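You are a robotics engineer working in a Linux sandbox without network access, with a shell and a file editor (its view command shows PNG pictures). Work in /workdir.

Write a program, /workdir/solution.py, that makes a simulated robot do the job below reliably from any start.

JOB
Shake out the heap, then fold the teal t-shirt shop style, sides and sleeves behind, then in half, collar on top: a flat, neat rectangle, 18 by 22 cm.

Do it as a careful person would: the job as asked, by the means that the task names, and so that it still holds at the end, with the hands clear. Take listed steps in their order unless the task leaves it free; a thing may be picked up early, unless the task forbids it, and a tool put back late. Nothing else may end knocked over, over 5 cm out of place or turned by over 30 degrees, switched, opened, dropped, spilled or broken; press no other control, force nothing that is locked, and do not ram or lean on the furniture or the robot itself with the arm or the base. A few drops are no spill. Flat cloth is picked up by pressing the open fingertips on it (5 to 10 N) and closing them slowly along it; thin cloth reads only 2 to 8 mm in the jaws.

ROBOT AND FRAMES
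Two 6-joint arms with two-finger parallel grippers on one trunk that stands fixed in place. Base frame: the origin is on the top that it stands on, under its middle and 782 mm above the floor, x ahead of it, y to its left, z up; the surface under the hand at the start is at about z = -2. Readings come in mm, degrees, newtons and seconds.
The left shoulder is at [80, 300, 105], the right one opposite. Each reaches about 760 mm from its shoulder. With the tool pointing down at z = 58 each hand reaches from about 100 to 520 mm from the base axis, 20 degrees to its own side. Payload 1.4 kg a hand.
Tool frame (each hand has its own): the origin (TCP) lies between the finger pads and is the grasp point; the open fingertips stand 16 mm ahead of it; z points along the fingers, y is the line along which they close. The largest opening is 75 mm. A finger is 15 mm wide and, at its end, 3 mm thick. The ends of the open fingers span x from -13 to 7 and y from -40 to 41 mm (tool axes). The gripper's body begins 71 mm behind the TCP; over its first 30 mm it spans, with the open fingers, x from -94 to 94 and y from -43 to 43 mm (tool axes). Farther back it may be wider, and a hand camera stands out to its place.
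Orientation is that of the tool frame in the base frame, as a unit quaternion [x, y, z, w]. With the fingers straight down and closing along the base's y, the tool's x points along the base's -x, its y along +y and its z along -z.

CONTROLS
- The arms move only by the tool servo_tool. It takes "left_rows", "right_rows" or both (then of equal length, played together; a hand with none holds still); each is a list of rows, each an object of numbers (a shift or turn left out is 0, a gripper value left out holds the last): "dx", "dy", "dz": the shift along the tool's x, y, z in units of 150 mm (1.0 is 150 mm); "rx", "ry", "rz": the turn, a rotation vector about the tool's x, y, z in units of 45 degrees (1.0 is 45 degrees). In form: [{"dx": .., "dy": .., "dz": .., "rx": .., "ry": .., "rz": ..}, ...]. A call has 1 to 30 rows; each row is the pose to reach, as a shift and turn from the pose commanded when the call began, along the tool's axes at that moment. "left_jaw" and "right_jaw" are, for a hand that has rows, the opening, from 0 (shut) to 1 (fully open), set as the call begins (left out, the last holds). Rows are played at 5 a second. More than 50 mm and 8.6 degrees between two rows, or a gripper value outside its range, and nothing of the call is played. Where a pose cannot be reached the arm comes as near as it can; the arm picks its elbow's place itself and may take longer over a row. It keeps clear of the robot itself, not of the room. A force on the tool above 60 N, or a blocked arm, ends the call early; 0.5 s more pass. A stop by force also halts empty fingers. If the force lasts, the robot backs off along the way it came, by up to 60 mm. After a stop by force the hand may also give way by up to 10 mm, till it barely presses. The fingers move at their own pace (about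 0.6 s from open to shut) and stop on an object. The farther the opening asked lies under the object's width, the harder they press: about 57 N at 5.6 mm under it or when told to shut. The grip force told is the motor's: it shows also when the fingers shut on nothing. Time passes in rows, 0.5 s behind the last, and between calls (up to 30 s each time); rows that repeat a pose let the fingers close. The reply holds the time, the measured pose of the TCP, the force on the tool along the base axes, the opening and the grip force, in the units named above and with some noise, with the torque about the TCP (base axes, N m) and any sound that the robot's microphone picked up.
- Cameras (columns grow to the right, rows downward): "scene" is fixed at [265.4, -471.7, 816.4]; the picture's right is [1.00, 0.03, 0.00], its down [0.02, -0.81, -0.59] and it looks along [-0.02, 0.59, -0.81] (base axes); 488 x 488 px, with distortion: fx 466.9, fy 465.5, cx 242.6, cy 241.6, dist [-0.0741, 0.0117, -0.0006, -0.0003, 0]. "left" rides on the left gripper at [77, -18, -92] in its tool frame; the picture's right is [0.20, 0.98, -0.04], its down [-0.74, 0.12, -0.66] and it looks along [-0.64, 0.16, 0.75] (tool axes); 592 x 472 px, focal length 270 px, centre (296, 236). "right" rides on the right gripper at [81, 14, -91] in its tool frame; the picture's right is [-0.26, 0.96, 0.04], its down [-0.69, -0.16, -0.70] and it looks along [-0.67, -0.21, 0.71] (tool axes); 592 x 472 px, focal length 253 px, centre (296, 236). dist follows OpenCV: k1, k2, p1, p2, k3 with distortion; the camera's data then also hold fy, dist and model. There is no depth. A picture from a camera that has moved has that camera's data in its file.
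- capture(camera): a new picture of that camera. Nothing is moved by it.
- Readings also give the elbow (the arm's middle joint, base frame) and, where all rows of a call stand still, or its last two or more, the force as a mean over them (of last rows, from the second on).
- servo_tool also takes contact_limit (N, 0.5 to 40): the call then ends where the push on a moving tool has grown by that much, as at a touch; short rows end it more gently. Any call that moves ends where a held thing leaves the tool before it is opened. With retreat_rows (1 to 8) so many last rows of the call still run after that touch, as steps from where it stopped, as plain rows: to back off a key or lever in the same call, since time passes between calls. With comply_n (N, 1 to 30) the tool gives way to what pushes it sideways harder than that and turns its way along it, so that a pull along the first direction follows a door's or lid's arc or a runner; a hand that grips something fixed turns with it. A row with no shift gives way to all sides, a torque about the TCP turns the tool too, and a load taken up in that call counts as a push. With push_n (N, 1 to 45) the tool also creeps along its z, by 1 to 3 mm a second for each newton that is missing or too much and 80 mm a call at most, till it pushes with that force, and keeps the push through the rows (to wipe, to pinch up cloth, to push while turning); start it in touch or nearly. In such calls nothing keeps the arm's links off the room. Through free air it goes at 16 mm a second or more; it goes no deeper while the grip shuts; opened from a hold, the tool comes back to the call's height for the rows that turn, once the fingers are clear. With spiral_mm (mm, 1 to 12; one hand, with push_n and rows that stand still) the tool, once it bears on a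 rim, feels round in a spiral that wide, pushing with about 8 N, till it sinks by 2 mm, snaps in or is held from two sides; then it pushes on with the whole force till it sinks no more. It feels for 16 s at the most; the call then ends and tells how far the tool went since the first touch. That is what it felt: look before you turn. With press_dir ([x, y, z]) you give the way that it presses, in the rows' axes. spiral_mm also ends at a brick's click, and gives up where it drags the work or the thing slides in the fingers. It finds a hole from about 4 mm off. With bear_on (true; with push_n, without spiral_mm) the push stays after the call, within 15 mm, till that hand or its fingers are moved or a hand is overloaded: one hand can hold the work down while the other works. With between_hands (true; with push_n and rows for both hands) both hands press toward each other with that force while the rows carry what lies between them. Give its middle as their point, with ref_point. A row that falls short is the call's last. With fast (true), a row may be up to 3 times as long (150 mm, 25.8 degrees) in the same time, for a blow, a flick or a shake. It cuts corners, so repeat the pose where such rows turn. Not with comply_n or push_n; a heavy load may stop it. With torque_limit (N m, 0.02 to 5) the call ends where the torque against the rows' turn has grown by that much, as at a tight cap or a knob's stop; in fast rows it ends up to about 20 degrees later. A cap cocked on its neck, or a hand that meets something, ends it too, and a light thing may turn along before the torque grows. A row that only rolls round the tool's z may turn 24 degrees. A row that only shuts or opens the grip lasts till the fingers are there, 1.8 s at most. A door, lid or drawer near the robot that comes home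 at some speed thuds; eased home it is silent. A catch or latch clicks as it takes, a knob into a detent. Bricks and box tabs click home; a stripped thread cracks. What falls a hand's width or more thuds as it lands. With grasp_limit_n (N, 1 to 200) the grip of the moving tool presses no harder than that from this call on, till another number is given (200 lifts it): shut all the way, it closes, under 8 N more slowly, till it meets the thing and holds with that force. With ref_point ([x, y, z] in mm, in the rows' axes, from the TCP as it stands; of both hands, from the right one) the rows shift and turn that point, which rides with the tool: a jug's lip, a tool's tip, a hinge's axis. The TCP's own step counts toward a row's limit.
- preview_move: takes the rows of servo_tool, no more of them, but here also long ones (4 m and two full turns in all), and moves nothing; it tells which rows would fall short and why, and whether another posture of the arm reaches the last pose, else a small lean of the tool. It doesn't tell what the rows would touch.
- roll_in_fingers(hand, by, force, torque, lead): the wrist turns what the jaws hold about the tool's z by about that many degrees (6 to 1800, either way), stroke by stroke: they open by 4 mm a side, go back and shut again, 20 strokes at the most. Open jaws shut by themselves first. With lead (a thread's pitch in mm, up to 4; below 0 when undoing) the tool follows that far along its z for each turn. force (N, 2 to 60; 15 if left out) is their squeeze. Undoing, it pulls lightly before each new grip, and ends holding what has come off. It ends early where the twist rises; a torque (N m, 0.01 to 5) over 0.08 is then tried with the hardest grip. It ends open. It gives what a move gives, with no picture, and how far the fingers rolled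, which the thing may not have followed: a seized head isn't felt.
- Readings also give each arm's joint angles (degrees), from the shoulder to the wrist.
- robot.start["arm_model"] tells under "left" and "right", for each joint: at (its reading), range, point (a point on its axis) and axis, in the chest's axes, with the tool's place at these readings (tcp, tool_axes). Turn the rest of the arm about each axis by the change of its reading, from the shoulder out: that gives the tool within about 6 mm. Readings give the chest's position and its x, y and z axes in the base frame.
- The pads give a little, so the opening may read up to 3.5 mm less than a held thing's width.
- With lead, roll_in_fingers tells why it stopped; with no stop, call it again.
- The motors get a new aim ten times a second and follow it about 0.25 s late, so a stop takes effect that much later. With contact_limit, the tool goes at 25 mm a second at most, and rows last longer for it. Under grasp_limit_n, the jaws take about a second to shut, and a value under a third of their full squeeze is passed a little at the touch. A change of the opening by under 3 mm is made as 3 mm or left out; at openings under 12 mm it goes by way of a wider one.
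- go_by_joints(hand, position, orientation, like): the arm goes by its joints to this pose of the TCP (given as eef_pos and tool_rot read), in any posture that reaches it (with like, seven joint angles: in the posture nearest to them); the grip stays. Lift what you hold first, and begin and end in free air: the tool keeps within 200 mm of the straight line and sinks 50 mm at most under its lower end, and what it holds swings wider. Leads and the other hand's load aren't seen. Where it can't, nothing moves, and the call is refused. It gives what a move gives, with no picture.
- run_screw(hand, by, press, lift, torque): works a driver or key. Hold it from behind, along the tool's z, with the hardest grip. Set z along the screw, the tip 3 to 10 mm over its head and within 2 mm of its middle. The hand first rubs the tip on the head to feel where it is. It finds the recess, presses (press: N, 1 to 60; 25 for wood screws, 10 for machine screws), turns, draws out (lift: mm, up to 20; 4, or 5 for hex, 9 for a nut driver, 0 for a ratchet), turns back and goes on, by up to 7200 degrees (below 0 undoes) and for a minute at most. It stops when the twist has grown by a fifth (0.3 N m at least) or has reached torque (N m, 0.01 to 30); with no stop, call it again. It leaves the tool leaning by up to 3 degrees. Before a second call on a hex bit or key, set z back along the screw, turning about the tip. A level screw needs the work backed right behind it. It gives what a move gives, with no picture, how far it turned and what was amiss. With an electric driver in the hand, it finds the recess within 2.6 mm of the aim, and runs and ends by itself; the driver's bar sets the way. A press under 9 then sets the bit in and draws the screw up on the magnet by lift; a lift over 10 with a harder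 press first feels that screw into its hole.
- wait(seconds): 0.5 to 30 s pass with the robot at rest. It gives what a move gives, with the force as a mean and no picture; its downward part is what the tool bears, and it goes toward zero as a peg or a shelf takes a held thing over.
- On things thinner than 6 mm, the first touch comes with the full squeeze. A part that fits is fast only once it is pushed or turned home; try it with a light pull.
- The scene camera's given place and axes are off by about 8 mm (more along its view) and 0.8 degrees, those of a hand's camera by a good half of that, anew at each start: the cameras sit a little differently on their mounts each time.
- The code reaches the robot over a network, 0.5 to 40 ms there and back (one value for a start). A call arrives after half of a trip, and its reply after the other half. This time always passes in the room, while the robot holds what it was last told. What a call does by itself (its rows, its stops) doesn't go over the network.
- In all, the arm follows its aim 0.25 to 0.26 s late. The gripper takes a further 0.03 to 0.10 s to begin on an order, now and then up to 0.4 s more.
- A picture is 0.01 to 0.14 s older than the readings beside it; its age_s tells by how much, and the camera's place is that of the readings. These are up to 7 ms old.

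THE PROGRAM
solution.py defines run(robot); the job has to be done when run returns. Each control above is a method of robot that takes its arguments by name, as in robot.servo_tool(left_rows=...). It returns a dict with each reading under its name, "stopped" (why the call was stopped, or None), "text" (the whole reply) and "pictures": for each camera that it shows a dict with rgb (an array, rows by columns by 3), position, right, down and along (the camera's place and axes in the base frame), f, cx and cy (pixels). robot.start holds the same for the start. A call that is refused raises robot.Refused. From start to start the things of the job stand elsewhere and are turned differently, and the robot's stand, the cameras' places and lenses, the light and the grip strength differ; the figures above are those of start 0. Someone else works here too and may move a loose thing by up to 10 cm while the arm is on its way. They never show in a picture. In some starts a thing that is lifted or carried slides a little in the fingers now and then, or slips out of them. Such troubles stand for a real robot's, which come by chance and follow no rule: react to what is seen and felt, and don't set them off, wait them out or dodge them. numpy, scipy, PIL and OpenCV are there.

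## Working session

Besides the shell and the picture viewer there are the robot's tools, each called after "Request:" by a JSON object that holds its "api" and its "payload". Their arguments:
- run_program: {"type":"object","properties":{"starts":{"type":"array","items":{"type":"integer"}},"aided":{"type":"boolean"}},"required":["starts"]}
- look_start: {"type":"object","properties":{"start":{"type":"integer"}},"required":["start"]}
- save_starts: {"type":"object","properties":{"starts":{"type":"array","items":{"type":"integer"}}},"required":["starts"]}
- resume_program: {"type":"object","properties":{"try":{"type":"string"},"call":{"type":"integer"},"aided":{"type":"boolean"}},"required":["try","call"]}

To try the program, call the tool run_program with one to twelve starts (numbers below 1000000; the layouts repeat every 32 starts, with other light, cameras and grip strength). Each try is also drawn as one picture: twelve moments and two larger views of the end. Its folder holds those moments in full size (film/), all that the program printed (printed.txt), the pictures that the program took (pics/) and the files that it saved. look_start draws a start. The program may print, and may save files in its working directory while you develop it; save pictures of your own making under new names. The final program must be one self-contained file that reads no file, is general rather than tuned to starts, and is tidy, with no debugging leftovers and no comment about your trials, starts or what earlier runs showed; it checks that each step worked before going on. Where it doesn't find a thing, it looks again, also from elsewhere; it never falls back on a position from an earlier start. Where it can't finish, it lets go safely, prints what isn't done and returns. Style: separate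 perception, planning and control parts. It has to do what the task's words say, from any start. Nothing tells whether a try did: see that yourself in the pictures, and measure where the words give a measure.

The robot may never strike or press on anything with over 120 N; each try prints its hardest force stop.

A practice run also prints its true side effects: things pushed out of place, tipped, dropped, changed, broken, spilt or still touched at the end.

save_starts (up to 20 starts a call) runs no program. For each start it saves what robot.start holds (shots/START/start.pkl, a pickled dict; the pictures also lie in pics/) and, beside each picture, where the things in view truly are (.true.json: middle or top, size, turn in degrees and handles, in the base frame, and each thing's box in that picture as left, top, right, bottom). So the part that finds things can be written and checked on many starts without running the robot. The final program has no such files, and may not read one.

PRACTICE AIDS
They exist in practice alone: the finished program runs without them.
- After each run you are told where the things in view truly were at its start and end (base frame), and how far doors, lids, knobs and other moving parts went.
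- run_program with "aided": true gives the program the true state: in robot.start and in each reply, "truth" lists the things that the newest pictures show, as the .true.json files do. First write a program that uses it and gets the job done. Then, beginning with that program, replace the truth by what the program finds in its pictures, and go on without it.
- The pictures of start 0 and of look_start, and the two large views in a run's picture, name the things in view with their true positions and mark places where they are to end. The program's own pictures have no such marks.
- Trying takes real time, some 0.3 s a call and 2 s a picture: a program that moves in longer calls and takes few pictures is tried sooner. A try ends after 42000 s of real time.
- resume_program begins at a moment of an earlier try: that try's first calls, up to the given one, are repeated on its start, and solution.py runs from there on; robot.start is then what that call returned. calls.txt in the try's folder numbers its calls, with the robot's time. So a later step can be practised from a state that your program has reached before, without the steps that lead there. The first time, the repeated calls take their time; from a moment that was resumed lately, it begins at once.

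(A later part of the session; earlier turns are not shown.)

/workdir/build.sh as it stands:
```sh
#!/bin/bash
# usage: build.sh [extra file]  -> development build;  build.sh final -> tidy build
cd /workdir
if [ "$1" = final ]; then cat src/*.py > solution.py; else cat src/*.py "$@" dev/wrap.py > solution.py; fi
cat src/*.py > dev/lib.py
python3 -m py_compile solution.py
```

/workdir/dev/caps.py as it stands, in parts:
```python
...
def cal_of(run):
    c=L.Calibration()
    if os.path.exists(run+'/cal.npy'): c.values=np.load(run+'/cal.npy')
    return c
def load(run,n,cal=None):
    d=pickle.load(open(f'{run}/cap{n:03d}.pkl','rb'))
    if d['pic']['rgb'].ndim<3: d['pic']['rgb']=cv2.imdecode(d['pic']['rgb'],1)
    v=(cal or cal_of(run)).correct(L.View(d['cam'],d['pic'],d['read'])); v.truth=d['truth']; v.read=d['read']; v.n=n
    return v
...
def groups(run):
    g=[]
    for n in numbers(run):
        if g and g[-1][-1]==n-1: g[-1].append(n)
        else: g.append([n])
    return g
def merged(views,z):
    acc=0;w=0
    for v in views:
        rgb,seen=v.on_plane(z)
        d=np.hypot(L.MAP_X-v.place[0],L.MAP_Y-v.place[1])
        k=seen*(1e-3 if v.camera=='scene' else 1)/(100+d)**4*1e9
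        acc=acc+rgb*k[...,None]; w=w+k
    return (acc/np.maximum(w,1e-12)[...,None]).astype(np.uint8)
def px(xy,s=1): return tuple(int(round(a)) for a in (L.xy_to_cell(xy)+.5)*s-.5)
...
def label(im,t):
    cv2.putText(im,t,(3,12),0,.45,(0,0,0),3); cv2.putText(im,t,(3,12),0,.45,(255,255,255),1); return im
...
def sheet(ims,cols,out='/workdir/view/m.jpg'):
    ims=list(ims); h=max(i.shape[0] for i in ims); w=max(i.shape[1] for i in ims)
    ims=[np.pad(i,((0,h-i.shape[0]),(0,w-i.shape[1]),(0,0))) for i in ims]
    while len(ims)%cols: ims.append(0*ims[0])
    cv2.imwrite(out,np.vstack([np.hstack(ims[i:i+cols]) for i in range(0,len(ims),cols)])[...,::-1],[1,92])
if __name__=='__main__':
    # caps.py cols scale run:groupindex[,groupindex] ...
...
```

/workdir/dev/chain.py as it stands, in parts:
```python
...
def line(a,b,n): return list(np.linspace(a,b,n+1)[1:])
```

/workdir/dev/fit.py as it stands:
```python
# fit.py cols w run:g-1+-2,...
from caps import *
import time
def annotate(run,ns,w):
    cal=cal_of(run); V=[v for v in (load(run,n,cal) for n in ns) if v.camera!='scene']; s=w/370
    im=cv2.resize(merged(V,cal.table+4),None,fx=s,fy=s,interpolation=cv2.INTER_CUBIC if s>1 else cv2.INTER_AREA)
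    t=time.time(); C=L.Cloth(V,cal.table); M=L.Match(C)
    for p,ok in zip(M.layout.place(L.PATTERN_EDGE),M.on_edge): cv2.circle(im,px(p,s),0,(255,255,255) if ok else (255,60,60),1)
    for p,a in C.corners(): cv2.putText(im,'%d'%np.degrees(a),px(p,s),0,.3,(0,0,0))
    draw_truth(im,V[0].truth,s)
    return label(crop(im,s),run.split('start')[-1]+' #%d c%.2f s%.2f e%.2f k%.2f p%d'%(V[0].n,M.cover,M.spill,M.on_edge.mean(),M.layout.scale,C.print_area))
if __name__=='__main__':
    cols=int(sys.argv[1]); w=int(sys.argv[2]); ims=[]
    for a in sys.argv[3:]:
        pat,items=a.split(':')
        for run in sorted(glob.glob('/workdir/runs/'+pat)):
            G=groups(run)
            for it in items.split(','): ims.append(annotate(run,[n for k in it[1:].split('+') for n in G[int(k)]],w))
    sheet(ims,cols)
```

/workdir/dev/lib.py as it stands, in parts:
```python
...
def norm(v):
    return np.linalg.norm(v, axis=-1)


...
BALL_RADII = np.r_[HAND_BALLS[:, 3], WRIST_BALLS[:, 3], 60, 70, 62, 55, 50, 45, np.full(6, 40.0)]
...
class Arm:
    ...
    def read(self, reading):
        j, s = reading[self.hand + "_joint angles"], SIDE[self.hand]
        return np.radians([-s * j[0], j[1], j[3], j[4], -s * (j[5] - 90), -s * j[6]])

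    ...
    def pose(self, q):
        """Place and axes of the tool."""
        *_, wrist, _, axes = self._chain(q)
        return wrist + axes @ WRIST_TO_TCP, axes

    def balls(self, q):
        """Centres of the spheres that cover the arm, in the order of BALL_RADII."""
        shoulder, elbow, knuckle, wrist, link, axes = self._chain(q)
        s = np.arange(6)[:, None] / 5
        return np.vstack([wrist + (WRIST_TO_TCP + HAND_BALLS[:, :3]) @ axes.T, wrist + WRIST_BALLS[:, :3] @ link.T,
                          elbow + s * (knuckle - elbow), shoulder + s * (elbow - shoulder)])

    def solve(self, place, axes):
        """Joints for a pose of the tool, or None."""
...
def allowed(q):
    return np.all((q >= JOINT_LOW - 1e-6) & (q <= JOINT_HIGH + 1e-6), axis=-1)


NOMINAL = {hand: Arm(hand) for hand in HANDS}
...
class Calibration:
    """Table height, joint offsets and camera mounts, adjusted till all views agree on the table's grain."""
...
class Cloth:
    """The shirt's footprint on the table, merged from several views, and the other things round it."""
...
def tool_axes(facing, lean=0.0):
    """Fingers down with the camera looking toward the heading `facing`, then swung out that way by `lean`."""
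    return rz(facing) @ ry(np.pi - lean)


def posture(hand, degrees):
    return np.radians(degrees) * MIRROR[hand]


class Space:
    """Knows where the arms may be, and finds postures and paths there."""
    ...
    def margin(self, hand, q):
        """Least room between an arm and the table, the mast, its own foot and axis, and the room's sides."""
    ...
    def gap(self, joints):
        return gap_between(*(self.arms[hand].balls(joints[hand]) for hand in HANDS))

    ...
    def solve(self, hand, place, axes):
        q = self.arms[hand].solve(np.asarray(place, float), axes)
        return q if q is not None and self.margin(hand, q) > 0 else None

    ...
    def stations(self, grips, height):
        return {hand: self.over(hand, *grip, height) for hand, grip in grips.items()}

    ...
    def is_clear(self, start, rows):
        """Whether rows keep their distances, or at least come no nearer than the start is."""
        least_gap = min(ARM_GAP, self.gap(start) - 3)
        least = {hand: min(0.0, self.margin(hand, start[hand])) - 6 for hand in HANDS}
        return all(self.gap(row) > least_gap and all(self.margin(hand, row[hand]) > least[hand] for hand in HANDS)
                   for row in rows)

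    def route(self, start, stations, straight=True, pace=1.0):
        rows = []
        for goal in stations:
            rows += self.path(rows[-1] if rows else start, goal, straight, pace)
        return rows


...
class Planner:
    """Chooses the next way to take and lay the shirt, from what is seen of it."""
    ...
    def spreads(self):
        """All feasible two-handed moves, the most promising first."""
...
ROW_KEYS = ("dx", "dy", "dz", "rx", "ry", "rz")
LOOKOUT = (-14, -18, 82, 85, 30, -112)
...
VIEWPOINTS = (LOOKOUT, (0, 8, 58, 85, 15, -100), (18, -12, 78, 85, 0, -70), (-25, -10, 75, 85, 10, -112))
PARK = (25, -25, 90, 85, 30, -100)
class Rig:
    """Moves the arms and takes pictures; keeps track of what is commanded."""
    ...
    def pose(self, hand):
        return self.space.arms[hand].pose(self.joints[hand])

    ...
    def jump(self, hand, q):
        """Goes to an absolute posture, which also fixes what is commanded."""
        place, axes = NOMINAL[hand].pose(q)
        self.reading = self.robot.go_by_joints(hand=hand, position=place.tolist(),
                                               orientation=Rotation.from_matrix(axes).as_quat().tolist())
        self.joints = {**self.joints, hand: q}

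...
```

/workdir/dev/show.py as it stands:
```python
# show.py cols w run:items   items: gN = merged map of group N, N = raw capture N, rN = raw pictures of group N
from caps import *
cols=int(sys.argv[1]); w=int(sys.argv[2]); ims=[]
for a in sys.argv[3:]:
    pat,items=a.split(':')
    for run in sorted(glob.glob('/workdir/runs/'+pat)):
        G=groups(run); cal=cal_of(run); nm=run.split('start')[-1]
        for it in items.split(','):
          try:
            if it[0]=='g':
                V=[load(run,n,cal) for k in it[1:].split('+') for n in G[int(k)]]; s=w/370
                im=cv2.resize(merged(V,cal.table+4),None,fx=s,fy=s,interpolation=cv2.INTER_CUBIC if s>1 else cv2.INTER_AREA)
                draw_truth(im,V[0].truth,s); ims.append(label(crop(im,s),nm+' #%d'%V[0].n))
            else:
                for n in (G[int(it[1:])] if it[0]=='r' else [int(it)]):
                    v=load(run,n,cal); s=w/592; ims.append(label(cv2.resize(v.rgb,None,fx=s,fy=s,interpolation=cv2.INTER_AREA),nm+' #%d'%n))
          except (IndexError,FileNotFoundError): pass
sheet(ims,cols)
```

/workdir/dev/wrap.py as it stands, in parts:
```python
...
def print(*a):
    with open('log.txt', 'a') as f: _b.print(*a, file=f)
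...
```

View /workdir/runs/016_start9/film.png

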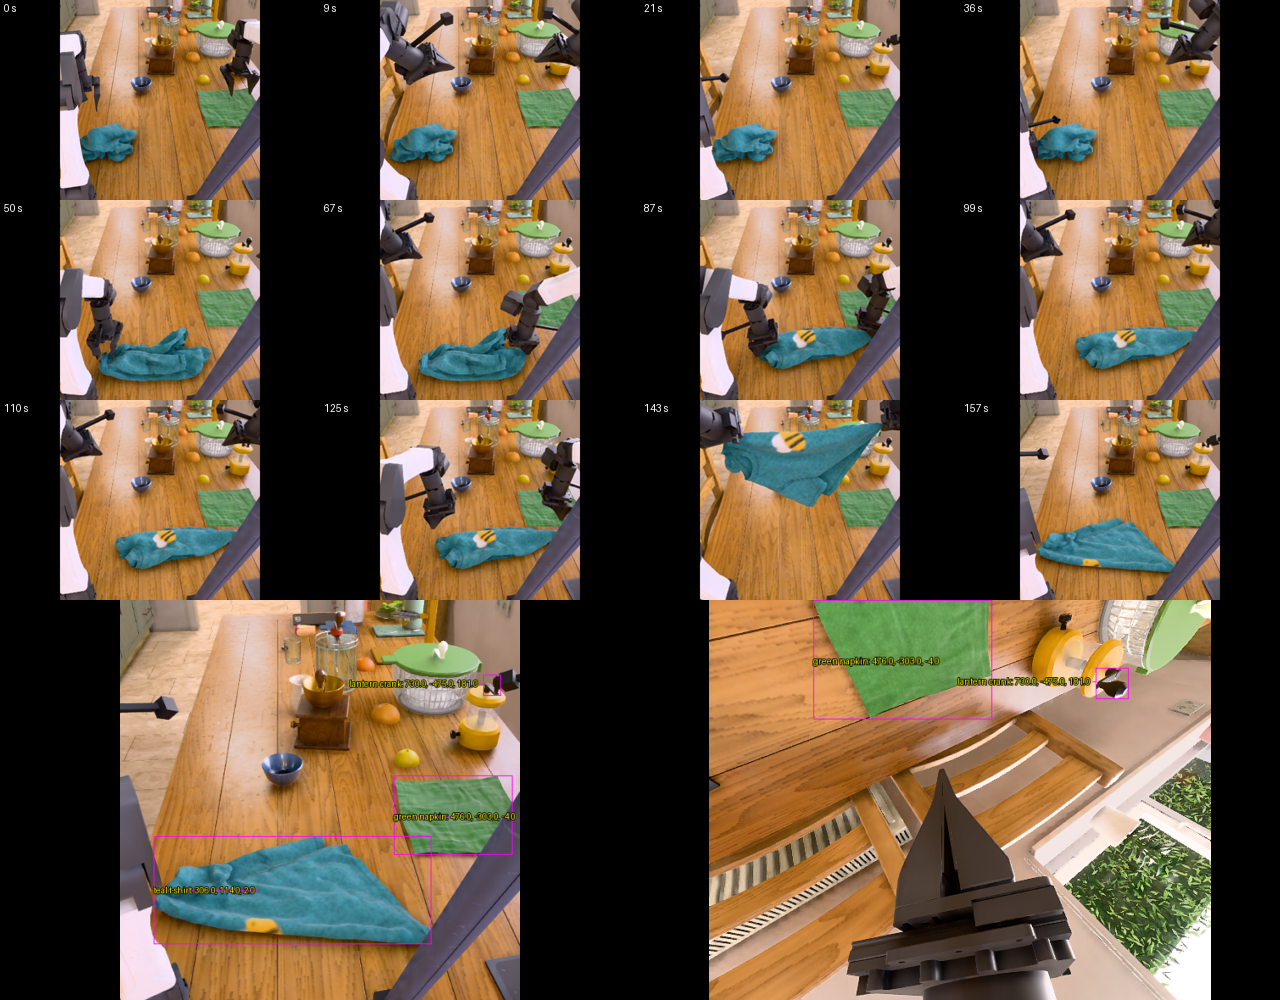

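```bash
cd /workdir && for s in 0 1 2 3 6 7 9 10 11 12 13 14; do echo -n "$s "; grep calibrated runs/016_start$s/log.txt; done; c(){ grep -E "^  #($2) " runs/016_start$1/log.txt | cut -d'|' -f1 | sed 's/ w[0-9]* l/ l/'; echo; }; c 14 '2[89]|3[0-3]|8[89]|90|12[4-6]'; python3 - <<'E'
import pickle,numpy as np
lay=pickle.load(open('dev/layouts.pkl','rb'))
names=set()
for s in range(32):
    for n,t in lay[s].items():
        names.add(n)
        if 'chair' in n or 'table' in n: print(s,n,{k:v for k,v in t.items() if k not in('name','box')})
print(names)
E
```

```text
0 calibrated True table 0.5 [ 0.   0.1 -0.  -3.4 -1.2 -1.4] [-0.1 -0.1  0.   2.6 -2.  -2. ]
1 calibrated True table -2.9 [-0.   0.  -0.   2.8  0.5  0.3] [-0.  -0.2 -0.1 -1.4  1.6  1.3]
2 calibrated True table -2.6 [-0.1  0.1 -0.1 -1.8 -1.2 -2.5] [ 0.2 -0.1 -0.   3.4  3.5  0.2]
3 calibrated True table -4.8 [-0.1 -0.  -0.  -1.9 -0.6 -0.4] [ 0.1 -0.2 -0.  -2.6 -0.7 -1.3]
6 calibrated True table -8.2 [ 0.1  0.1 -0.  -3.1  0.7  1.8] [-0.1 -0.1  0.   1.1 -0.  -2.8]
7 calibrated True table -4.3 [ 0.1  0.1 -0.  -0.5  0.1 -1.6] [-0.2 -0.1  0.  -0.1 -1.1  4.3]
9 calibrated True table -5.3 [-0.   0.  -0.  -0.8 -0.2 -1.2] [-0.1 -0.2 -0.   1.2 -0.4  0.3]
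10 calibrated True table -1.4 [-0.  -0.  -0.  -4.5  0.7 -0.4] [-0.1 -0.1  0.   1.8 -1.5 -3.3]
11 calibrated True table -6.1 [ 0.1  0.1 -0.  -4.5  0.7  1.8] [-0.  -0.  -0.  -2.2 -0.9 -0.1]
12 calibrated True table -2.6 [-0.2 -0.  -0.   4.7  0.2  0.8] [ 0.1 -0.2 -0.   0.8  1.5 -1.7]
13 calibrated True table -5.3 [-0.1  0.  -0.1  1.1 -1.   0.6] [-0.  -0.1  0.   3.3  0.4 -3.5]
14 calibrated True table -2.3 [-0.   0.  -0.1 -2.5  0.   0.7] [-0.1 -0.1  0.  -1.9 -0.5 -1.7]
  #28 t17.8 l[346 235 126] F[-0 0 1] w44.1 r[304 -112 334] F[0 0 -1] w0.0 
  #30 t19.1 l[344 234 16] F[2 -1 20] w44.1 r[304 -112 334] F[-1 -0 -0] w0.0 
  #31 t20.4 l[343 234 16] F[-2 -0 19] w21.1 r[304 -112 334] F[-2 0 -0] w0.0 
  #32 t21.9 l[344 236 16] F[-1 -1 20] w4.6 r[304 -112 334] F[-0 -1 -0] w0.0 
  #33 t22.9 l[345 235 23] F[0 0 -1] w4.6 r[304 -112 334] F[-0 -1 -1] w0.0 
  #88 t94.2 l[330 23 79] F[0 0 1] w44.3 r[442 -210 316] F[0 -0 1] w0.0 
  #90 t95.3 l[330 32 19] F[-3 1 -0] w44.3 r[442 -210 316] F[1 -0 1] w0.0 
  #124 t137.1 l[299 116 331] F[-1 1 -1] w0.0 r[306 -176 61] F[-0 -1 -0] w44.3 
  #126 t139.1 l[299 116 331] F[-0 0 0] w0.0 r[307 -182 16] F[-1 -1 6] w44.1 

12 near right chair {'centre': [580.0, 223.0, -257.0], 'size': [434.0, 498.0, 1054.0], 'yaw': -4.0, 'tilt': 0, 'foot_top_z': [-784.0, 270.0]}
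17 near right chair {'centre': [500.0, 264.0, -261.0], 'size': [434.0, 498.0, 1054.0], 'yaw': -2.0, 'tilt': 0, 'foot_top_z': [-788.0, 266.0]}
20 near right chair {'centre': [527.0, 248.0, -253.0], 'size': [434.0, 498.0, 1054.0], 'yaw': -3.0, 'tilt': 0, 'foot_top_z': [-780.0, 274.0]}
22 near right chair {'centre': [534.0, 335.0, -261.0], 'size': [434.0, 498.0, 1054.0], 'yaw': 4.0, 'tilt': 0, 'foot_top_z': [-788.0, 266.0]}
24 near right chair {'centre': [568.0, 300.0, -257.0], 'size': [434.0, 498.0, 1054.0], 'yaw': -5.0, 'tilt': 0, 'foot_top_z': [-784.0, 270.0]}
{'teal t-shirt', 'lantern crank', 'wind-up lantern', 'lantern switch', 'bean bowl', 'lemon half', 'near right chair', 'green napkin'}
```

```bash
cd /workdir/dev && cat > t11.py <<'E'
from caps import *
run='/workdir/runs/016_start9'
for n in (51,):
    v=load(run,n); q=v.joints['left']; print(n,np.degrees(q),v.read['left_eef_pos']); b=L.NOMINAL['left'].balls(q); print(np.c_[b,L.BALL_RADII,b[:,1]+L.BALL_RADII][:17].astype(int).tolist())
ims=[]
for s in (9,12,10,3,7,2):
    run=f'/workdir/runs/016_start{s}'; cal=cal_of(run); G=groups(run); V=[load(run,n,cal) for g in G[:7] for n in g]
    im=merged(V,cal.table)
    for y in (-450,-400,400,450): cv2.line(im,px((780,y)),px((-40,y)),(255,0,0),1)
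    ims.append(label(cv2.resize(im,None,fx=.8,fy=.8,interpolation=cv2.INTER_AREA),str(s)))
sheet(ims,3)
E
grep -E -A1 "^  #(5[0-7]) " ../runs/016_start9/log.txt | cut -d'|' -f1; python3 t11.py
```

```text
  #50 t28.5 w38 l[303 353 116] F[-2 -1 -1] w44.3 r[305 -112 334] F[2 1 0] w0.0 
  #52 t29.8 w46 l[303 346 10] F[2 -10 24] w44.2 r[305 -112 335] F[1 0 1] w0.0 
  #53 t31.0 w57 l[308 347 10] F[1 -3 24] w21.1 r[305 -112 335] F[1 1 2] w0.0 
     ! the left forearm leant on something, up to 8 N
  #54 t36.5 w131 l[305 345 10] F[2 -8 22] w4.6 r[305 -112 335] F[0 0 2] w0.0 
     ! the left forearm leant on something, up to 8 N
  #55 t37.4 w149 l[301 345 16] F[2 -6 -4] w4.2 r[305 -112 335] F[1 0 1] w0.0 
     ! the left forearm leant on something, up to 6 N
  #56 t38.4 w166 l[301 345 16] F[2 -4 -2] w4.2 r[303 -279 340] F[-1 1 -1] w0.0 
  #57 t45.0 w270 l[272 -90 494] F[0 2 -4] w4.0 r[302 -280 340] F[0 0 0] w0.0 
  #58 t49.3 w331 l[260 241 34] F[2 -1 0] w4.0 r[302 -280 340] F[-0 1 0] w0.0 
51 [ 15.5  -1.9 107.4  78.5 -10.1 -93. ] [303.2, 353.0, 116.4]
[[302, 355, 114, 16, 371], [301, 362, 146, 30, 392], [298, 380, 184, 48, 428], [299, 380, 210, 62, 442], [304, 374, 251, 40, 414], [308, 369, 287, 45, 414], [320, 323, 233, 22, 345], [330, 290, 217, 24, 314], [340, 256, 201, 38, 294], [368, 385, 282, 52, 437], [355, 381, 329, 42, 423], [70, 303, 368, 60, 363], [119, 316, 367, 70, 386], [168, 329, 365, 62, 391], [216, 343, 364, 55, 398], [265, 356, 362, 50, 406], [313, 370, 361, 45, 415]]
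```

View /workdir/view/m.jpg

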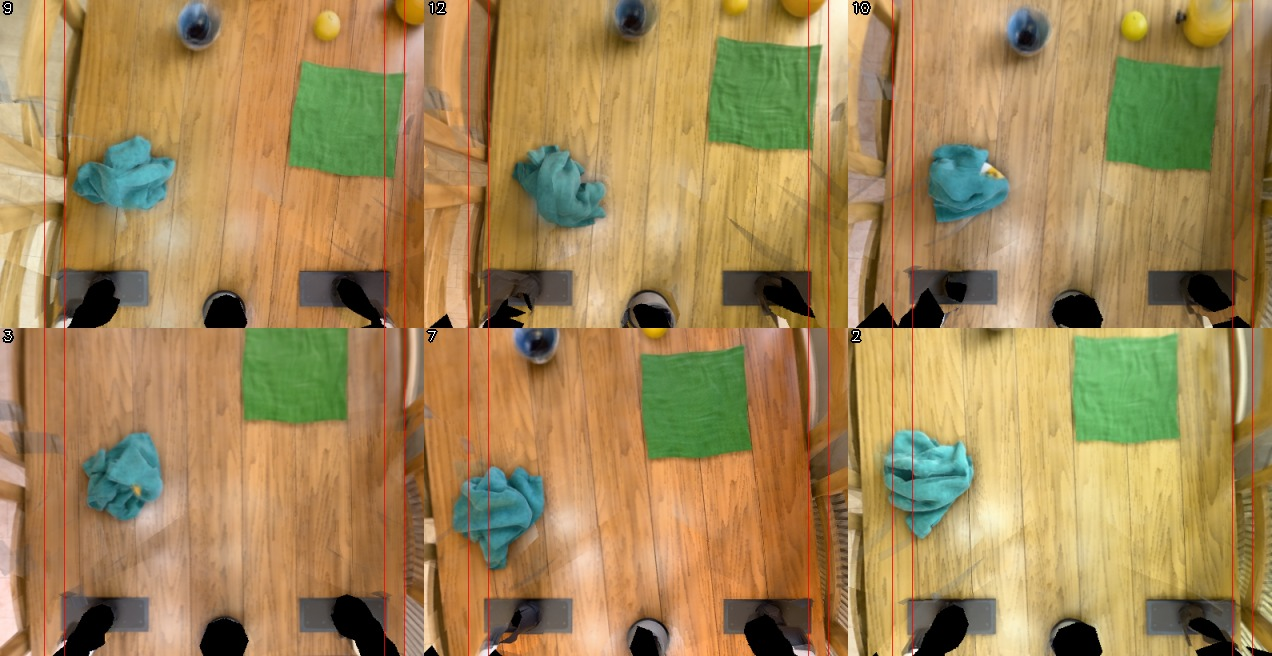

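```bash
cd /workdir/dev && cat > replay.py <<'E'
from caps import *
def look_at(run,n):
    """The views of the look that ended with call n."""
    G=[g for g in groups(run) if g[-1]<=n]; ns=list(G[-1]); k=-2
    while len(G[k])==2 and G[k][-1]==ns[0]-2 and len(ns)<8: ns=G[k]+ns; k-=1
    cal=cal_of(run); return L.Cloth([load(run,i,cal) for i in ns],cal.table),L.Space(cal),ns
E
cat > t12.py <<'E'
from replay import *
d=lambda q: np.degrees(q).round().astype(int).tolist()
for s,n,row in ((6,136,5),(12,149,9)):
    C,S,ns=look_at(f'/workdir/runs/016_start{s}',n); p=next(L.Planner(S,C).spreads())
    start={h:L.posture(h,L.VIEWPOINTS[len(ns)//2-1]) for h in L.HANDS}
    rows=S.route(start,[S.stations(p.grips,70)],False,2); print(s,p.name,len(rows),S.is_clear(start,rows))
    for r in rows[row-2:row+1]+rows[-1:]: print([d(r[h]) for h in L.HANDS])
for s,n in ((2,102),(11,189),(2,136)):
    C,S,ns=look_at(f'/workdir/runs/016_start{s}',n); p=next(L.Planner(S,C).spreads()); print(s,p.name,{h:g.xy for h,g in p.grips.items()},p.lay.end,np.degrees(p.lay.turn))
    r=S.stations(p.grips,0); print([d(r[h]) for h in L.HANDS],S.gap(r),[S.margin(h,r[h]) for h in L.HANDS])
E
python3 t12.py; cd ..; for s in 2 11 6 12; do grep -B1 "out of reach" runs/016_start$s/log.txt | cut -d'|' -f1 | grep "#"; done
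```

```text
6 side 6 True
[[5, 16, 80, 72, 0, -65], [26, 47, 28, 81, 3, 67]]
[[6, 18, 85, 68, -4, -56], [33, 57, 20, 80, 7, 59]]
[[8, 20, 91, 65, -8, -47], [39, 66, 12, 79, 12, 51]]
[[8, 20, 91, 65, -8, -47], [39, 66, 12, 79, 12, 51]]
12 side 10 True
[[-35, 56, 18, 73, 5, -12], [47, -9, 111, 64, -4, 21]]
[[-40, 62, 13, 71, 4, -1], [53, -11, 118, 61, -3, 11]]
[[-44, 68, 8, 70, 3, 10], [59, -13, 124, 58, -2, 1]]
[[-44, 68, 8, 70, 3, 10], [59, -13, 124, 58, -2, 1]]
2 corners {'left': array([235.5, 164.9]), 'right': array([205.8, -70.9])} [148.  -13.5] 20.000000000000004
[[-37, -5, 135, 43, 5, 23], [57, 1, 127, 42, 4, 52]] 41.01686463158913 [np.float64(44.97646908529793), np.float64(33.85655068421458)]
11 corners {'left': array([260.3, 167.4]), 'right': array([ 295. , -167.4])} [158.  -53.5] 20.000000000000004
[[-32, 2, 129, 44, 4, 23], [29, 7, 124, 42, 1, -1]] 159.94403425532823 [np.float64(44.97646908529797), np.float64(44.976469085297985)]
2 corners {'left': array([ 85.8, 175.8]), 'right': array([344.1, 158. ])} [148.  -23.5] 20.000000000000004
[[-67, -26, 150, 54, -2, -40], [59, 60, 39, 64, 1, 18]] 52.15698322351639 [np.float64(21.976838772418148), np.float64(47.50670957036585)]
  #125 t137.9 w1350 l[90 176 27] F[-1 0 0] w4.1 r[200 -178 30] F[2 1 0] w3.7 
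  #140 t149.9 w1376 l[82 182 76] F[0 -1 1] w44.4 r[324 155 60] F[0 2 1] w44.0 
  #202 t254.3 w2516 l[113 116 18] F[-0 1 0] w4.2 r[217 -210 20] F[2 1 -1] w5.0 
  #137 t151.8 w1501 l[424 314 114] F[-1 -0 0] w43.9 r[508 7 141] F[-2 -1 -1] w43.9 
  #150 t181.4 w1582 l[495 -73 133] F[0 0 1] w44.1 r[184 -106 107] F[1 1 1] w44.3 
```

```bash
cd /workdir/dev && cat > looks.py <<'E'
# looks.py cols w runglob:n,n | runglob:all | runglob:-1   (n = call number of a LOOK line, or index when negative)
from replay import *
from fit import annotate
cols=int(sys.argv[1]); w=int(sys.argv[2]); ims=[]
for a in sys.argv[3:]:
    pat,items=a.split(':')
    for run in sorted(glob.glob('/workdir/runs/'+pat),key=lambda r:(r.split('start')[0],int(r.split('start')[1]))):
        N=[int(l.split()[1]) for l in open(run+'/log.txt') if l.startswith('LOOK')]
        for n in (N if items=='all' else N[int(items[:-1]):] if items.endswith('+') else [int(i) if int(i)>0 else N[int(i)] for i in items.split(',')]):
            ims.append(annotate(run,look_at(run,n)[2],w))
sheet(ims,cols)
E
python3 looks.py 4 340 016_start1:106,131,157,180 016_start11:63,92,124 016_start12:125,149 016_start7:147,173 016_start13:104,128 016_start10:90 016_start6:136 016_start3:169
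```

```text
(no output)
```

View /workdir/view/m.jpg

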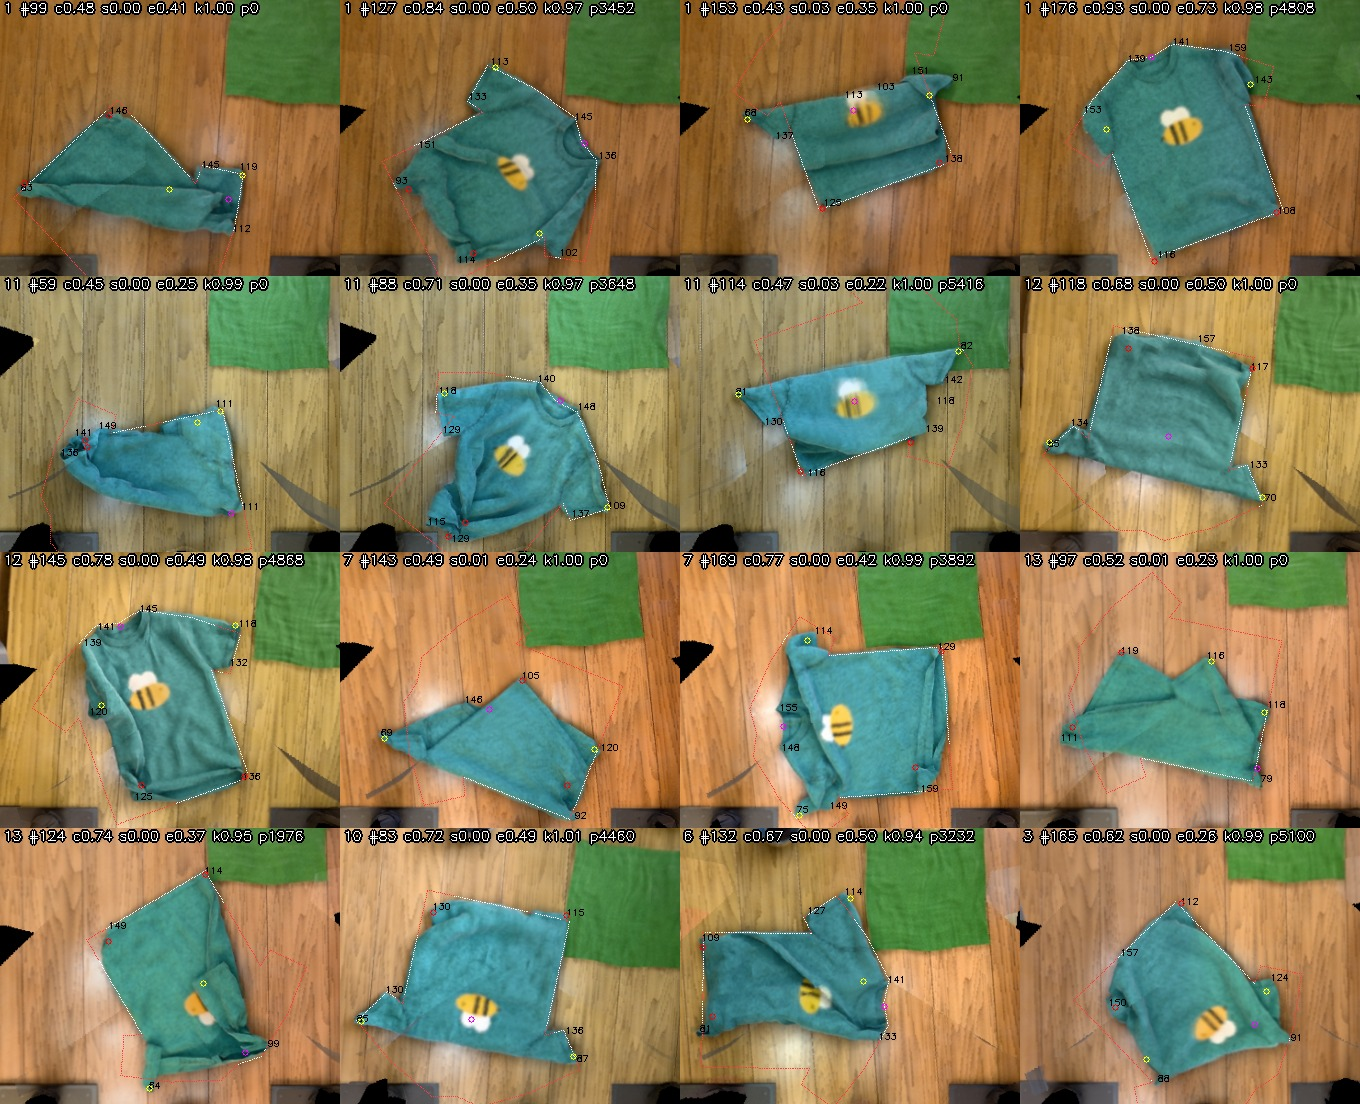

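```bash
cd /workdir && cat > dev/probe5.py <<'E'
def run(robot):
    rig = Rig(robot); S = rig.space; rng = np.random.default_rng(int(abs(robot.start['left_eef_pos'][0]) * 1000)); out = []
    rig.jump('right', posture('right', PARK))
    for block in range(10):
        while True:
            xy = np.array([rng.uniform(70, 260), rng.uniform(-60, 330)]); axes = tool_axes(rng.uniform(-np.pi, np.pi), np.radians(rng.uniform(-30, 30)))
            q0 = S.solve('left', np.r_[xy, rng.choice([40, 40, 100, 250, 400])], axes)
            if q0 is not None and 20 < S.margin('left', q0) and (S.arms['left'].balls(q0)[:, 1] + BALL_RADII).max() < 385: break
        try: rig.jump('left', posture('left', LOOKOUT)); rig.jump('left', q0)
        except robot.Refused as e: out.append((q0, 'refused ' + str(e))); continue
        p0, a0 = NOMINAL['left'].pose(q0); n = 0
        for _ in range(4000):
            q = q0 + np.radians([25, 15, 15, 20, 15, 30]) * rng.normal(size=6)
            p, a = NOMINAL['left'].pose(q)
            if not allowed(q) or p[2] < 12 or not -15 < S.margin('left', q) < 44: continue
            step = np.r_[a0.T @ (p - p0) / 150, Rotation.from_matrix(a0.T @ a).as_rotvec(True) / 45]
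            out.append((q, robot.robot.preview_move(left_rows=[dict(zip(ROW_KEYS, step.tolist()))])['text'], q0)); n += 1
            if n == 40: break
    _pickle.dump(out, open('probe.pkl', 'wb'))
E
./build.sh dev/probe5.py
```

```text
(no output)
```

Request:
{"api": "run_program", "payload": {"starts": [2,13], "aided": true}}

```text
start 2: the program ran to its end; ended at 36 s after 421 calls; force stops 0; side effects: none; picture: runs/017_start2/film.png
truly, at the start (base frame, mm): teal t-shirt middle [396.0, 361.0, 18.0], its own corners (two of the hem, then the upper outer ends) [[415.0, 347.0, -5.0], [486.0, 334.0, -5.0], [455.0, 443.0, 19.0], [291.0, 367.0, -5.0]], the middle of its top edge [455.0, 271.0, -2.0], 26% lying open; green napkin middle [628.0, -136.0, -6.0], its own corners [[768.0, -265.0, -6.0], [759.0, -5.0, -6.0], [496.0, -11.0, -6.0], [505.0, -271.0, -6.0]], 100% lying open; bean bowl middle [799.0, 189.0, 19.0], turned 99.0 degrees
truly, at the end (base frame, mm): teal t-shirt middle [396.0, 361.0, 18.0], its own corners (two of the hem, then the upper outer ends) [[415.0, 347.0, -5.0], [486.0, 334.0, -5.0], [455.0, 443.0, 19.0], [291.0, 367.0, -5.0]], the middle of its top edge [455.0, 271.0, -2.0], 26% lying open; far right chair middle [110.0, 354.0, -259.0], turned 3.0 degrees

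start 13: the program ran to its end; ended at 36 s after 421 calls; force stops 0; side effects: none; picture: runs/017_start13/film.png
truly, at the start (base frame, mm): teal t-shirt middle [444.0, 301.0, 18.0], its own corners (two of the hem, then the upper outer ends) [[459.0, 311.0, -8.0], [412.0, 357.0, -8.0], [380.0, 383.0, 0.0], [521.0, 332.0, 5.0]], the middle of its top edge [485.0, 375.0, -6.0], 22% lying open; green napkin middle [673.0, -181.0, -9.0], its own corners [[810.0, -315.0, -9.0], [808.0, -54.0, -9.0], [545.0, -52.0, -9.0], [547.0, -312.0, -9.0]], 100% lying open
truly, at the end (base frame, mm): teal t-shirt middle [444.0, 301.0, 18.0], its own corners (two of the hem, then the upper outer ends) [[459.0, 311.0, -8.0], [412.0, 357.0, -8.0], [380.0, 383.0, 0.0], [521.0, 332.0, 5.0]], the middle of its top edge [485.0, 375.0, -6.0], 22% lying open
```

```bash
cd /workdir/dev && cat > t13.py <<'E'
from caps import *
import collections
D=sum((pickle.load(open(f,'rb')) for f in glob.glob('/workdir/runs/017*/probe.pkl')),[])
if __name__=='__main__':
  print(collections.Counter(re.sub(r'[-\d.]+','#',d[1])[:150] for d in D).most_common(8))
  S=L.Space(L.Calibration()); A=L.NOMINAL['left']
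  for lo in range(-15,45,10):
    X=[d for d in D if lo<=S.margin('left',d[0])<lo+10]; print(lo,len(X),sum('body' in d[1] for d in X))
  for d in sorted([d for d in D if 'body' in d[1]],key=lambda d:-S.margin('left',d[0]))[:22]:
    print(int(S.margin('left',d[0])),np.degrees(d[0]).astype(int),A.pose(d[0])[0].astype(int),re.findall(r'short by [\d.]+ mm',d[1]),d[1][-60:].replace('\n',' '))
E
python3 t13.py
```

```text
[('every row is in reach', 690), ("left hand would fall short: row # (row #: the arm would meet the robot's body; short by # mm and # degrees; no clear posture reaches the last pose fro", 99), ("left hand would fall short: row # (row #: the arm would meet the robot's body; short by # mm and # degrees; another posture of the arm reaches the las", 5), ('left hand would fall short: row # (row #: the arm would meet the other arm; short by # mm and # degrees; no clear posture reaches the last pose from h', 5), ('left hand would fall short: row # (row #: joint # at its end (# is at the shoulder); short by # mm and # degrees; another posture of the arm reaches t', 1)]
-15 100 27
-5 105 18
5 118 26
15 132 16
25 173 12
35 172 5
41 [-125   23   80   60   12  -58] [-241    4  123] ['short by 332.0 mm'] ol turned by [-5.0, -14.0, 3.0] degrees about the base axes)
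38 [-61 -22 136  73  21  89] [106 172  61] ['short by 17.0 mm'] ool turned by [12.0, 7.0, -6.0] degrees about the base axes)
37 [-76  34  81  59  21 -97] [  63 -150   59] ['short by 9.0 mm'] l turned by [-26.0, -9.0, 11.0] degrees about the base axes)
36 [-124   25   60   61   27   -7] [-264  -27  215] ['short by 369.0 mm']  turned by [-12.0, -23.0, 15.0] degrees about the base axes)
35 [-125   31   76   44   12  -65] [-291  -61  101] ['short by 350.0 mm'] ool turned by [7.0, -13.0, 0.0] degrees about the base axes)
34 [-61 -22 137  75   4 -55] [ 64 190  71] ['short by 51.0 mm'] ol turned by [12.0, 10.0, -1.0] degrees about the base axes)
32 [-61  -3 135  80  -7 -85] [ 84 209  43] ['short by 44.0 mm'] tool turned by [14.0, 5.0, 1.0] degrees about the base axes)
32 [-44   0 128  76  11  40] [137 219  58] ['short by 24.0 mm'] ool turned by [-1.0, 15.0, 3.0] degrees about the base axes)
32 [-123  -22  129   24   10  -66] [-178   59  171] ['short by 92.0 mm'] 0 degrees; another posture of the arm reaches the last pose)
32 [-76  -2 138  63   8 -46] [ 31 177  24] ['short by 51.0 mm'] 0 degrees; no clear posture reaches the last pose from here)
30 [  5 -10 137  79  18 -39] [139 227  79] ['short by 9.0 mm'] ol turned by [-2.0, 14.0, -5.0] degrees about the base axes)
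29 [-44  20 125  81  20  88] [133 205  17] ['short by 15.0 mm'] 0 degrees; no clear posture reaches the last pose from here)
28 [-124   39   46   75    0   12] [-198  -87  145] ['short by 309.0 mm']  turned by [-21.0, -19.0, 10.0] degrees about the base axes)
27 [-65   9 127  75   7  32] [107 197  42] ['short by 30.0 mm'] ool turned by [5.0, 27.0, 12.0] degrees about the base axes)
26 [-122   30   48   72  -25  -38] [-153 -116  218] ['short by 190.0 mm'] l turned by [17.0, 21.0, -13.0] degrees about the base axes)
25 [-64 -20 138  78   0 -76] [ 63 195  63] ['short by 58.0 mm'] ool turned by [15.0, 3.0, -1.0] degrees about the base axes)
25 [-131   34   95   79  -13   -4] [-71  97  27] ['short by 199.0 mm'] 0 degrees; another posture of the arm reaches the last pose)
24 [-68   7 141  75  27  78] [ 45 233  20] ['short by 99.0 mm'] 0 degrees; no clear posture reaches the last pose from here)
23 [-32  -4 144  63  14 -95] [116 163  12] ['short by 5.0 mm'] ool turned by [5.0, 14.0, -3.0] degrees about the base axes)
22 [-37 -31 146  65  15  85] [158 222  34] ['short by 7.0 mm'] ool turned by [8.0, 12.0, -4.0] degrees about the base axes)
22 [-55  -9 141  73 -12 -53] [101 245  35] ['short by 24.0 mm'] 0 degrees; no clear posture reaches the last pose from here)
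21 [-129   22   87   65  -24   15] [-102  -17   97] ['short by 230.0 mm'] 0 degrees; another posture of the arm reaches the last pose)
```

```bash
cd /workdir/dev && cat > t14.py <<'E'
from t13 import *
S=L.Space(L.Calibration()); A=L.NOMINAL['left']
def feats(q):
    b=A.balls(q); R=L.BALL_RADII; k=L.FIRST_ARM_BALL
    box=(L.norm(np.maximum(np.abs(b[:k]-A.base)-(42,105,30),0))-R[:k])
    foot=np.vstack([b[-6:-2],A.base+L.UP*20,A.base+L.UP*60]); f=(L.norm(b[:k,None]-foot)-R[:k,None])
    return int(box.min()),int(box.argmin()),int(f.min()-30),int(f.min(1).argmin()),int((L.norm(b[:,:2])-R-np.where(b[:,2]-R<90,55,30)).min()),int(L.norm(A.pose(q)[0][:2]-A.base[:2]))
X=[(feats(d[0]),d) for d in D if A.pose(d[0])[0][0]>70 and S.margin('left',d[0])>-6]
for lim in (0,10,20,30): print(lim,sum(f[0]>lim for f,d in X),sum(f[0]>lim and 'body' in d[1] for f,d in X))
for f,d in X:
    if f[0]>15 and 'body' in d[1]: print(f,np.degrees(d[0]).astype(int),A.pose(d[0])[0].astype(int),re.findall(r'by ([\d.]+) mm',d[1]))
E
python3 t14.py
```

```text
0 630 29
10 616 20
20 603 18
30 583 11
(160, 8, 100, 8, 9, 324) [-73  35  85  74  26  -4] [ 76 -24  44] ['17.0']
(23, 0, 49, 3, 82, 135) [-61 -22 136  73  21  89] [106 172  61] ['17.0']
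(27, 0, 32, 8, 125, 111) [-44   0 128  76  11  40] [137 219  58] ['24.0']
(32, 0, 5, 1, 174, 76) [-22 -39 141  85  27  80] [108 240  79] ['73.0']
(24, 0, 11, 8, 170, 66) [-11 -13 138  79 -16 -45] [126 303  62] ['28.0']
(24, 0, 14, 1, 117, 75) [-17 -18 140  81 -19 -82] [134 290  53] ['43.0']
(32, 0, 20, 3, 205, 89) [ -8 -20 146  64   4  49] [149 307  23] ['33.0']
(34, 0, 13, 8, 137, 106) [-42 -10 132  74   5  30] [142 231  62] ['7.0']
(45, 0, 10, 1, 103, 78) [-66 -30 136  83  -1  47] [121 250  91] ['40.0']
(233, 8, 203, 8, -4, 469) [-81  39  72  50   7 -20] [  93 -168   34] ['25.0']
(38, 8, 5, 8, 203, 203) [ -2 -20 146  35 -17   8] [258 346  27] ['34.0']
(75, 8, 9, 8, 205, 147) [-15 -12 137  56   0  23] [204 273  31] ['4.0']
(36, 8, 9, 8, 77, 189) [-57 -23 144  41  13  24] [143 129  30] ['20.0']
(34, 1, 22, 3, 137, 125) [-37 -31 146  65  15  85] [158 222  34] ['7.0']
(30, 0, 9, 8, 101, 109) [-56  17 121  84  -2  14] [135 220  65] ['19.0']
(26, 0, 11, 8, 152, 99) [-39  19 124  80   2  21] [141 242  48] ['11.0']
(28, 1, 4, 3, 131, 95) [-54 -29 146  71  -4  60] [148 264  45] ['38.0']
(44, 0, 30, 3, 178, 107) [  5 -10 137  79  18 -39] [139 227  79] ['9.0']
```

```bash
cd /workdir/dev && python3 -c "
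from caps import *
print(groups('/workdir/runs/013_start4'))"; cut -c1-200 ../runs/013_start4/log.txt | tail -22 | cut -d'|' -f1 | grep -v "^pinch"; python3 show.py 3 440 '013_start4:g-9+-10,g-1+-2,r-3' '014_start4:g-1+-2'
```

```text
[[3, 4], [7, 8], [19], [26, 27], [29, 30], [33], [38], [40], [42], [46, 47], [49, 50], [53], [58], [60], [62], [66, 67], [69, 70]]
  #37 t115.5 w183 l[248 222 22] F[-0 0 -1] w2.9 r[430 -214 331] F[-2 -1 -3] w0.0 
width [2.9]
  #39 t117.3 w194 l[248 135 80] F[-2 2 -0] w2.9 r[430 -214 331] F[-1 -0 -3] w0.0 
  #41 t119.1 w205 l[247 48 28] F[1 0 2] w2.9 r[430 -214 331] F[-2 0 -3] w0.0 
  #43 t120.1 w212 l[247 49 27] F[-0 1 1] w29.5 r[430 -214 331] F[-3 -0 -2] w0.0 
  #44 t121.4 w220 l[248 13 94] F[1 -0 -2] w29.5 r[430 -214 331] F[-2 -0 -3] w0.0 
  #45 t123.4 w222 l[273 126 356] F[1 -0 1] w0.0 r[272 -125 356] F[1 -0 2] w0.0 
  #48 t124.6 w224 l[429 218 330] F[2 0 2] w0.0 r[430 -217 335] F[-2 0 -4] w0.0 
  #51 t126.8 w226 l[429 218 329] F[2 0 2] w0.0 r[331 -144 74] F[1 1 0] w36.0 
  #52 t127.9 w231 l[429 218 329] F[2 0 2] w0.0 r[329 -143 16] F[-0 -1 20] w35.6 
  #54 t129.2 w239 l[429 218 329] F[1 0 2] w0.0 r[329 -134 16] F[-1 -3 20] w17.6 
  #55 t130.4 w246 l[429 218 329] F[2 -0 2] w0.0 r[329 -127 16] F[1 -1 20] w3.2 
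  #56 t131.2 w250 l[429 218 329] F[1 -1 2] w0.0 r[329 -127 16] F[-1 -1 21] w3.2 
  #57 t131.9 w255 l[429 218 329] F[1 1 2] w0.0 r[330 -126 22] F[-0 -1 -1] w3.2 
width [3.2]
  #59 t133.9 w269 l[429 218 329] F[1 1 2] w0.0 r[331 -48 74] F[-2 -2 -1] w3.2 
  #61 t135.7 w284 l[429 218 329] F[2 1 2] w0.0 r[332 28 30] F[-0 -0 -0] w3.2 
  #63 t136.7 w292 l[429 218 329] F[2 0 2] w0.0 r[332 28 29] F[-2 -1 -1] w30.2 
  #64 t138.1 w299 l[429 218 329] F[2 -1 2] w0.0 r[332 62 97] F[1 0 -0] w30.2 
  #65 t140.0 w303 l[272 127 356] F[2 -0 3] w0.0 r[274 -125 356] F[2 0 2] w0.0 
  #68 t141.2 w304 l[430 214 332] F[-2 0 -3] w0.0 r[433 -215 326] F[-2 1 -4] w0.0 
```

View /workdir/view/m.jpg

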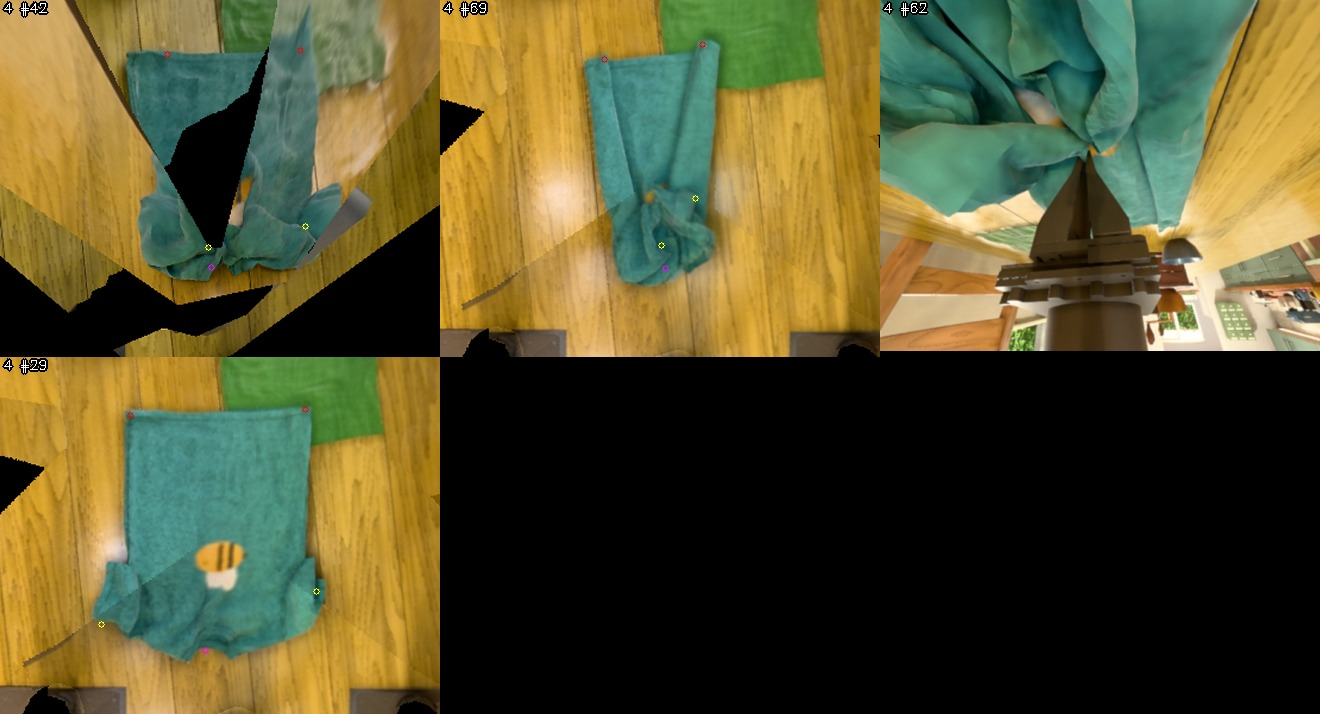

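```bash
cd /workdir/dev && python3 looks.py 5 280 016_start0:52,89,119,172 016_start9:127,153 016_start10:62,166,193 016_start3:104 016_start2:68,136 016_start1:79 016_start7:121 016_start13:77 016_start6:114 016_start12:98 016_start14:64 016_start11:45,63
```

```text
(no output)
```

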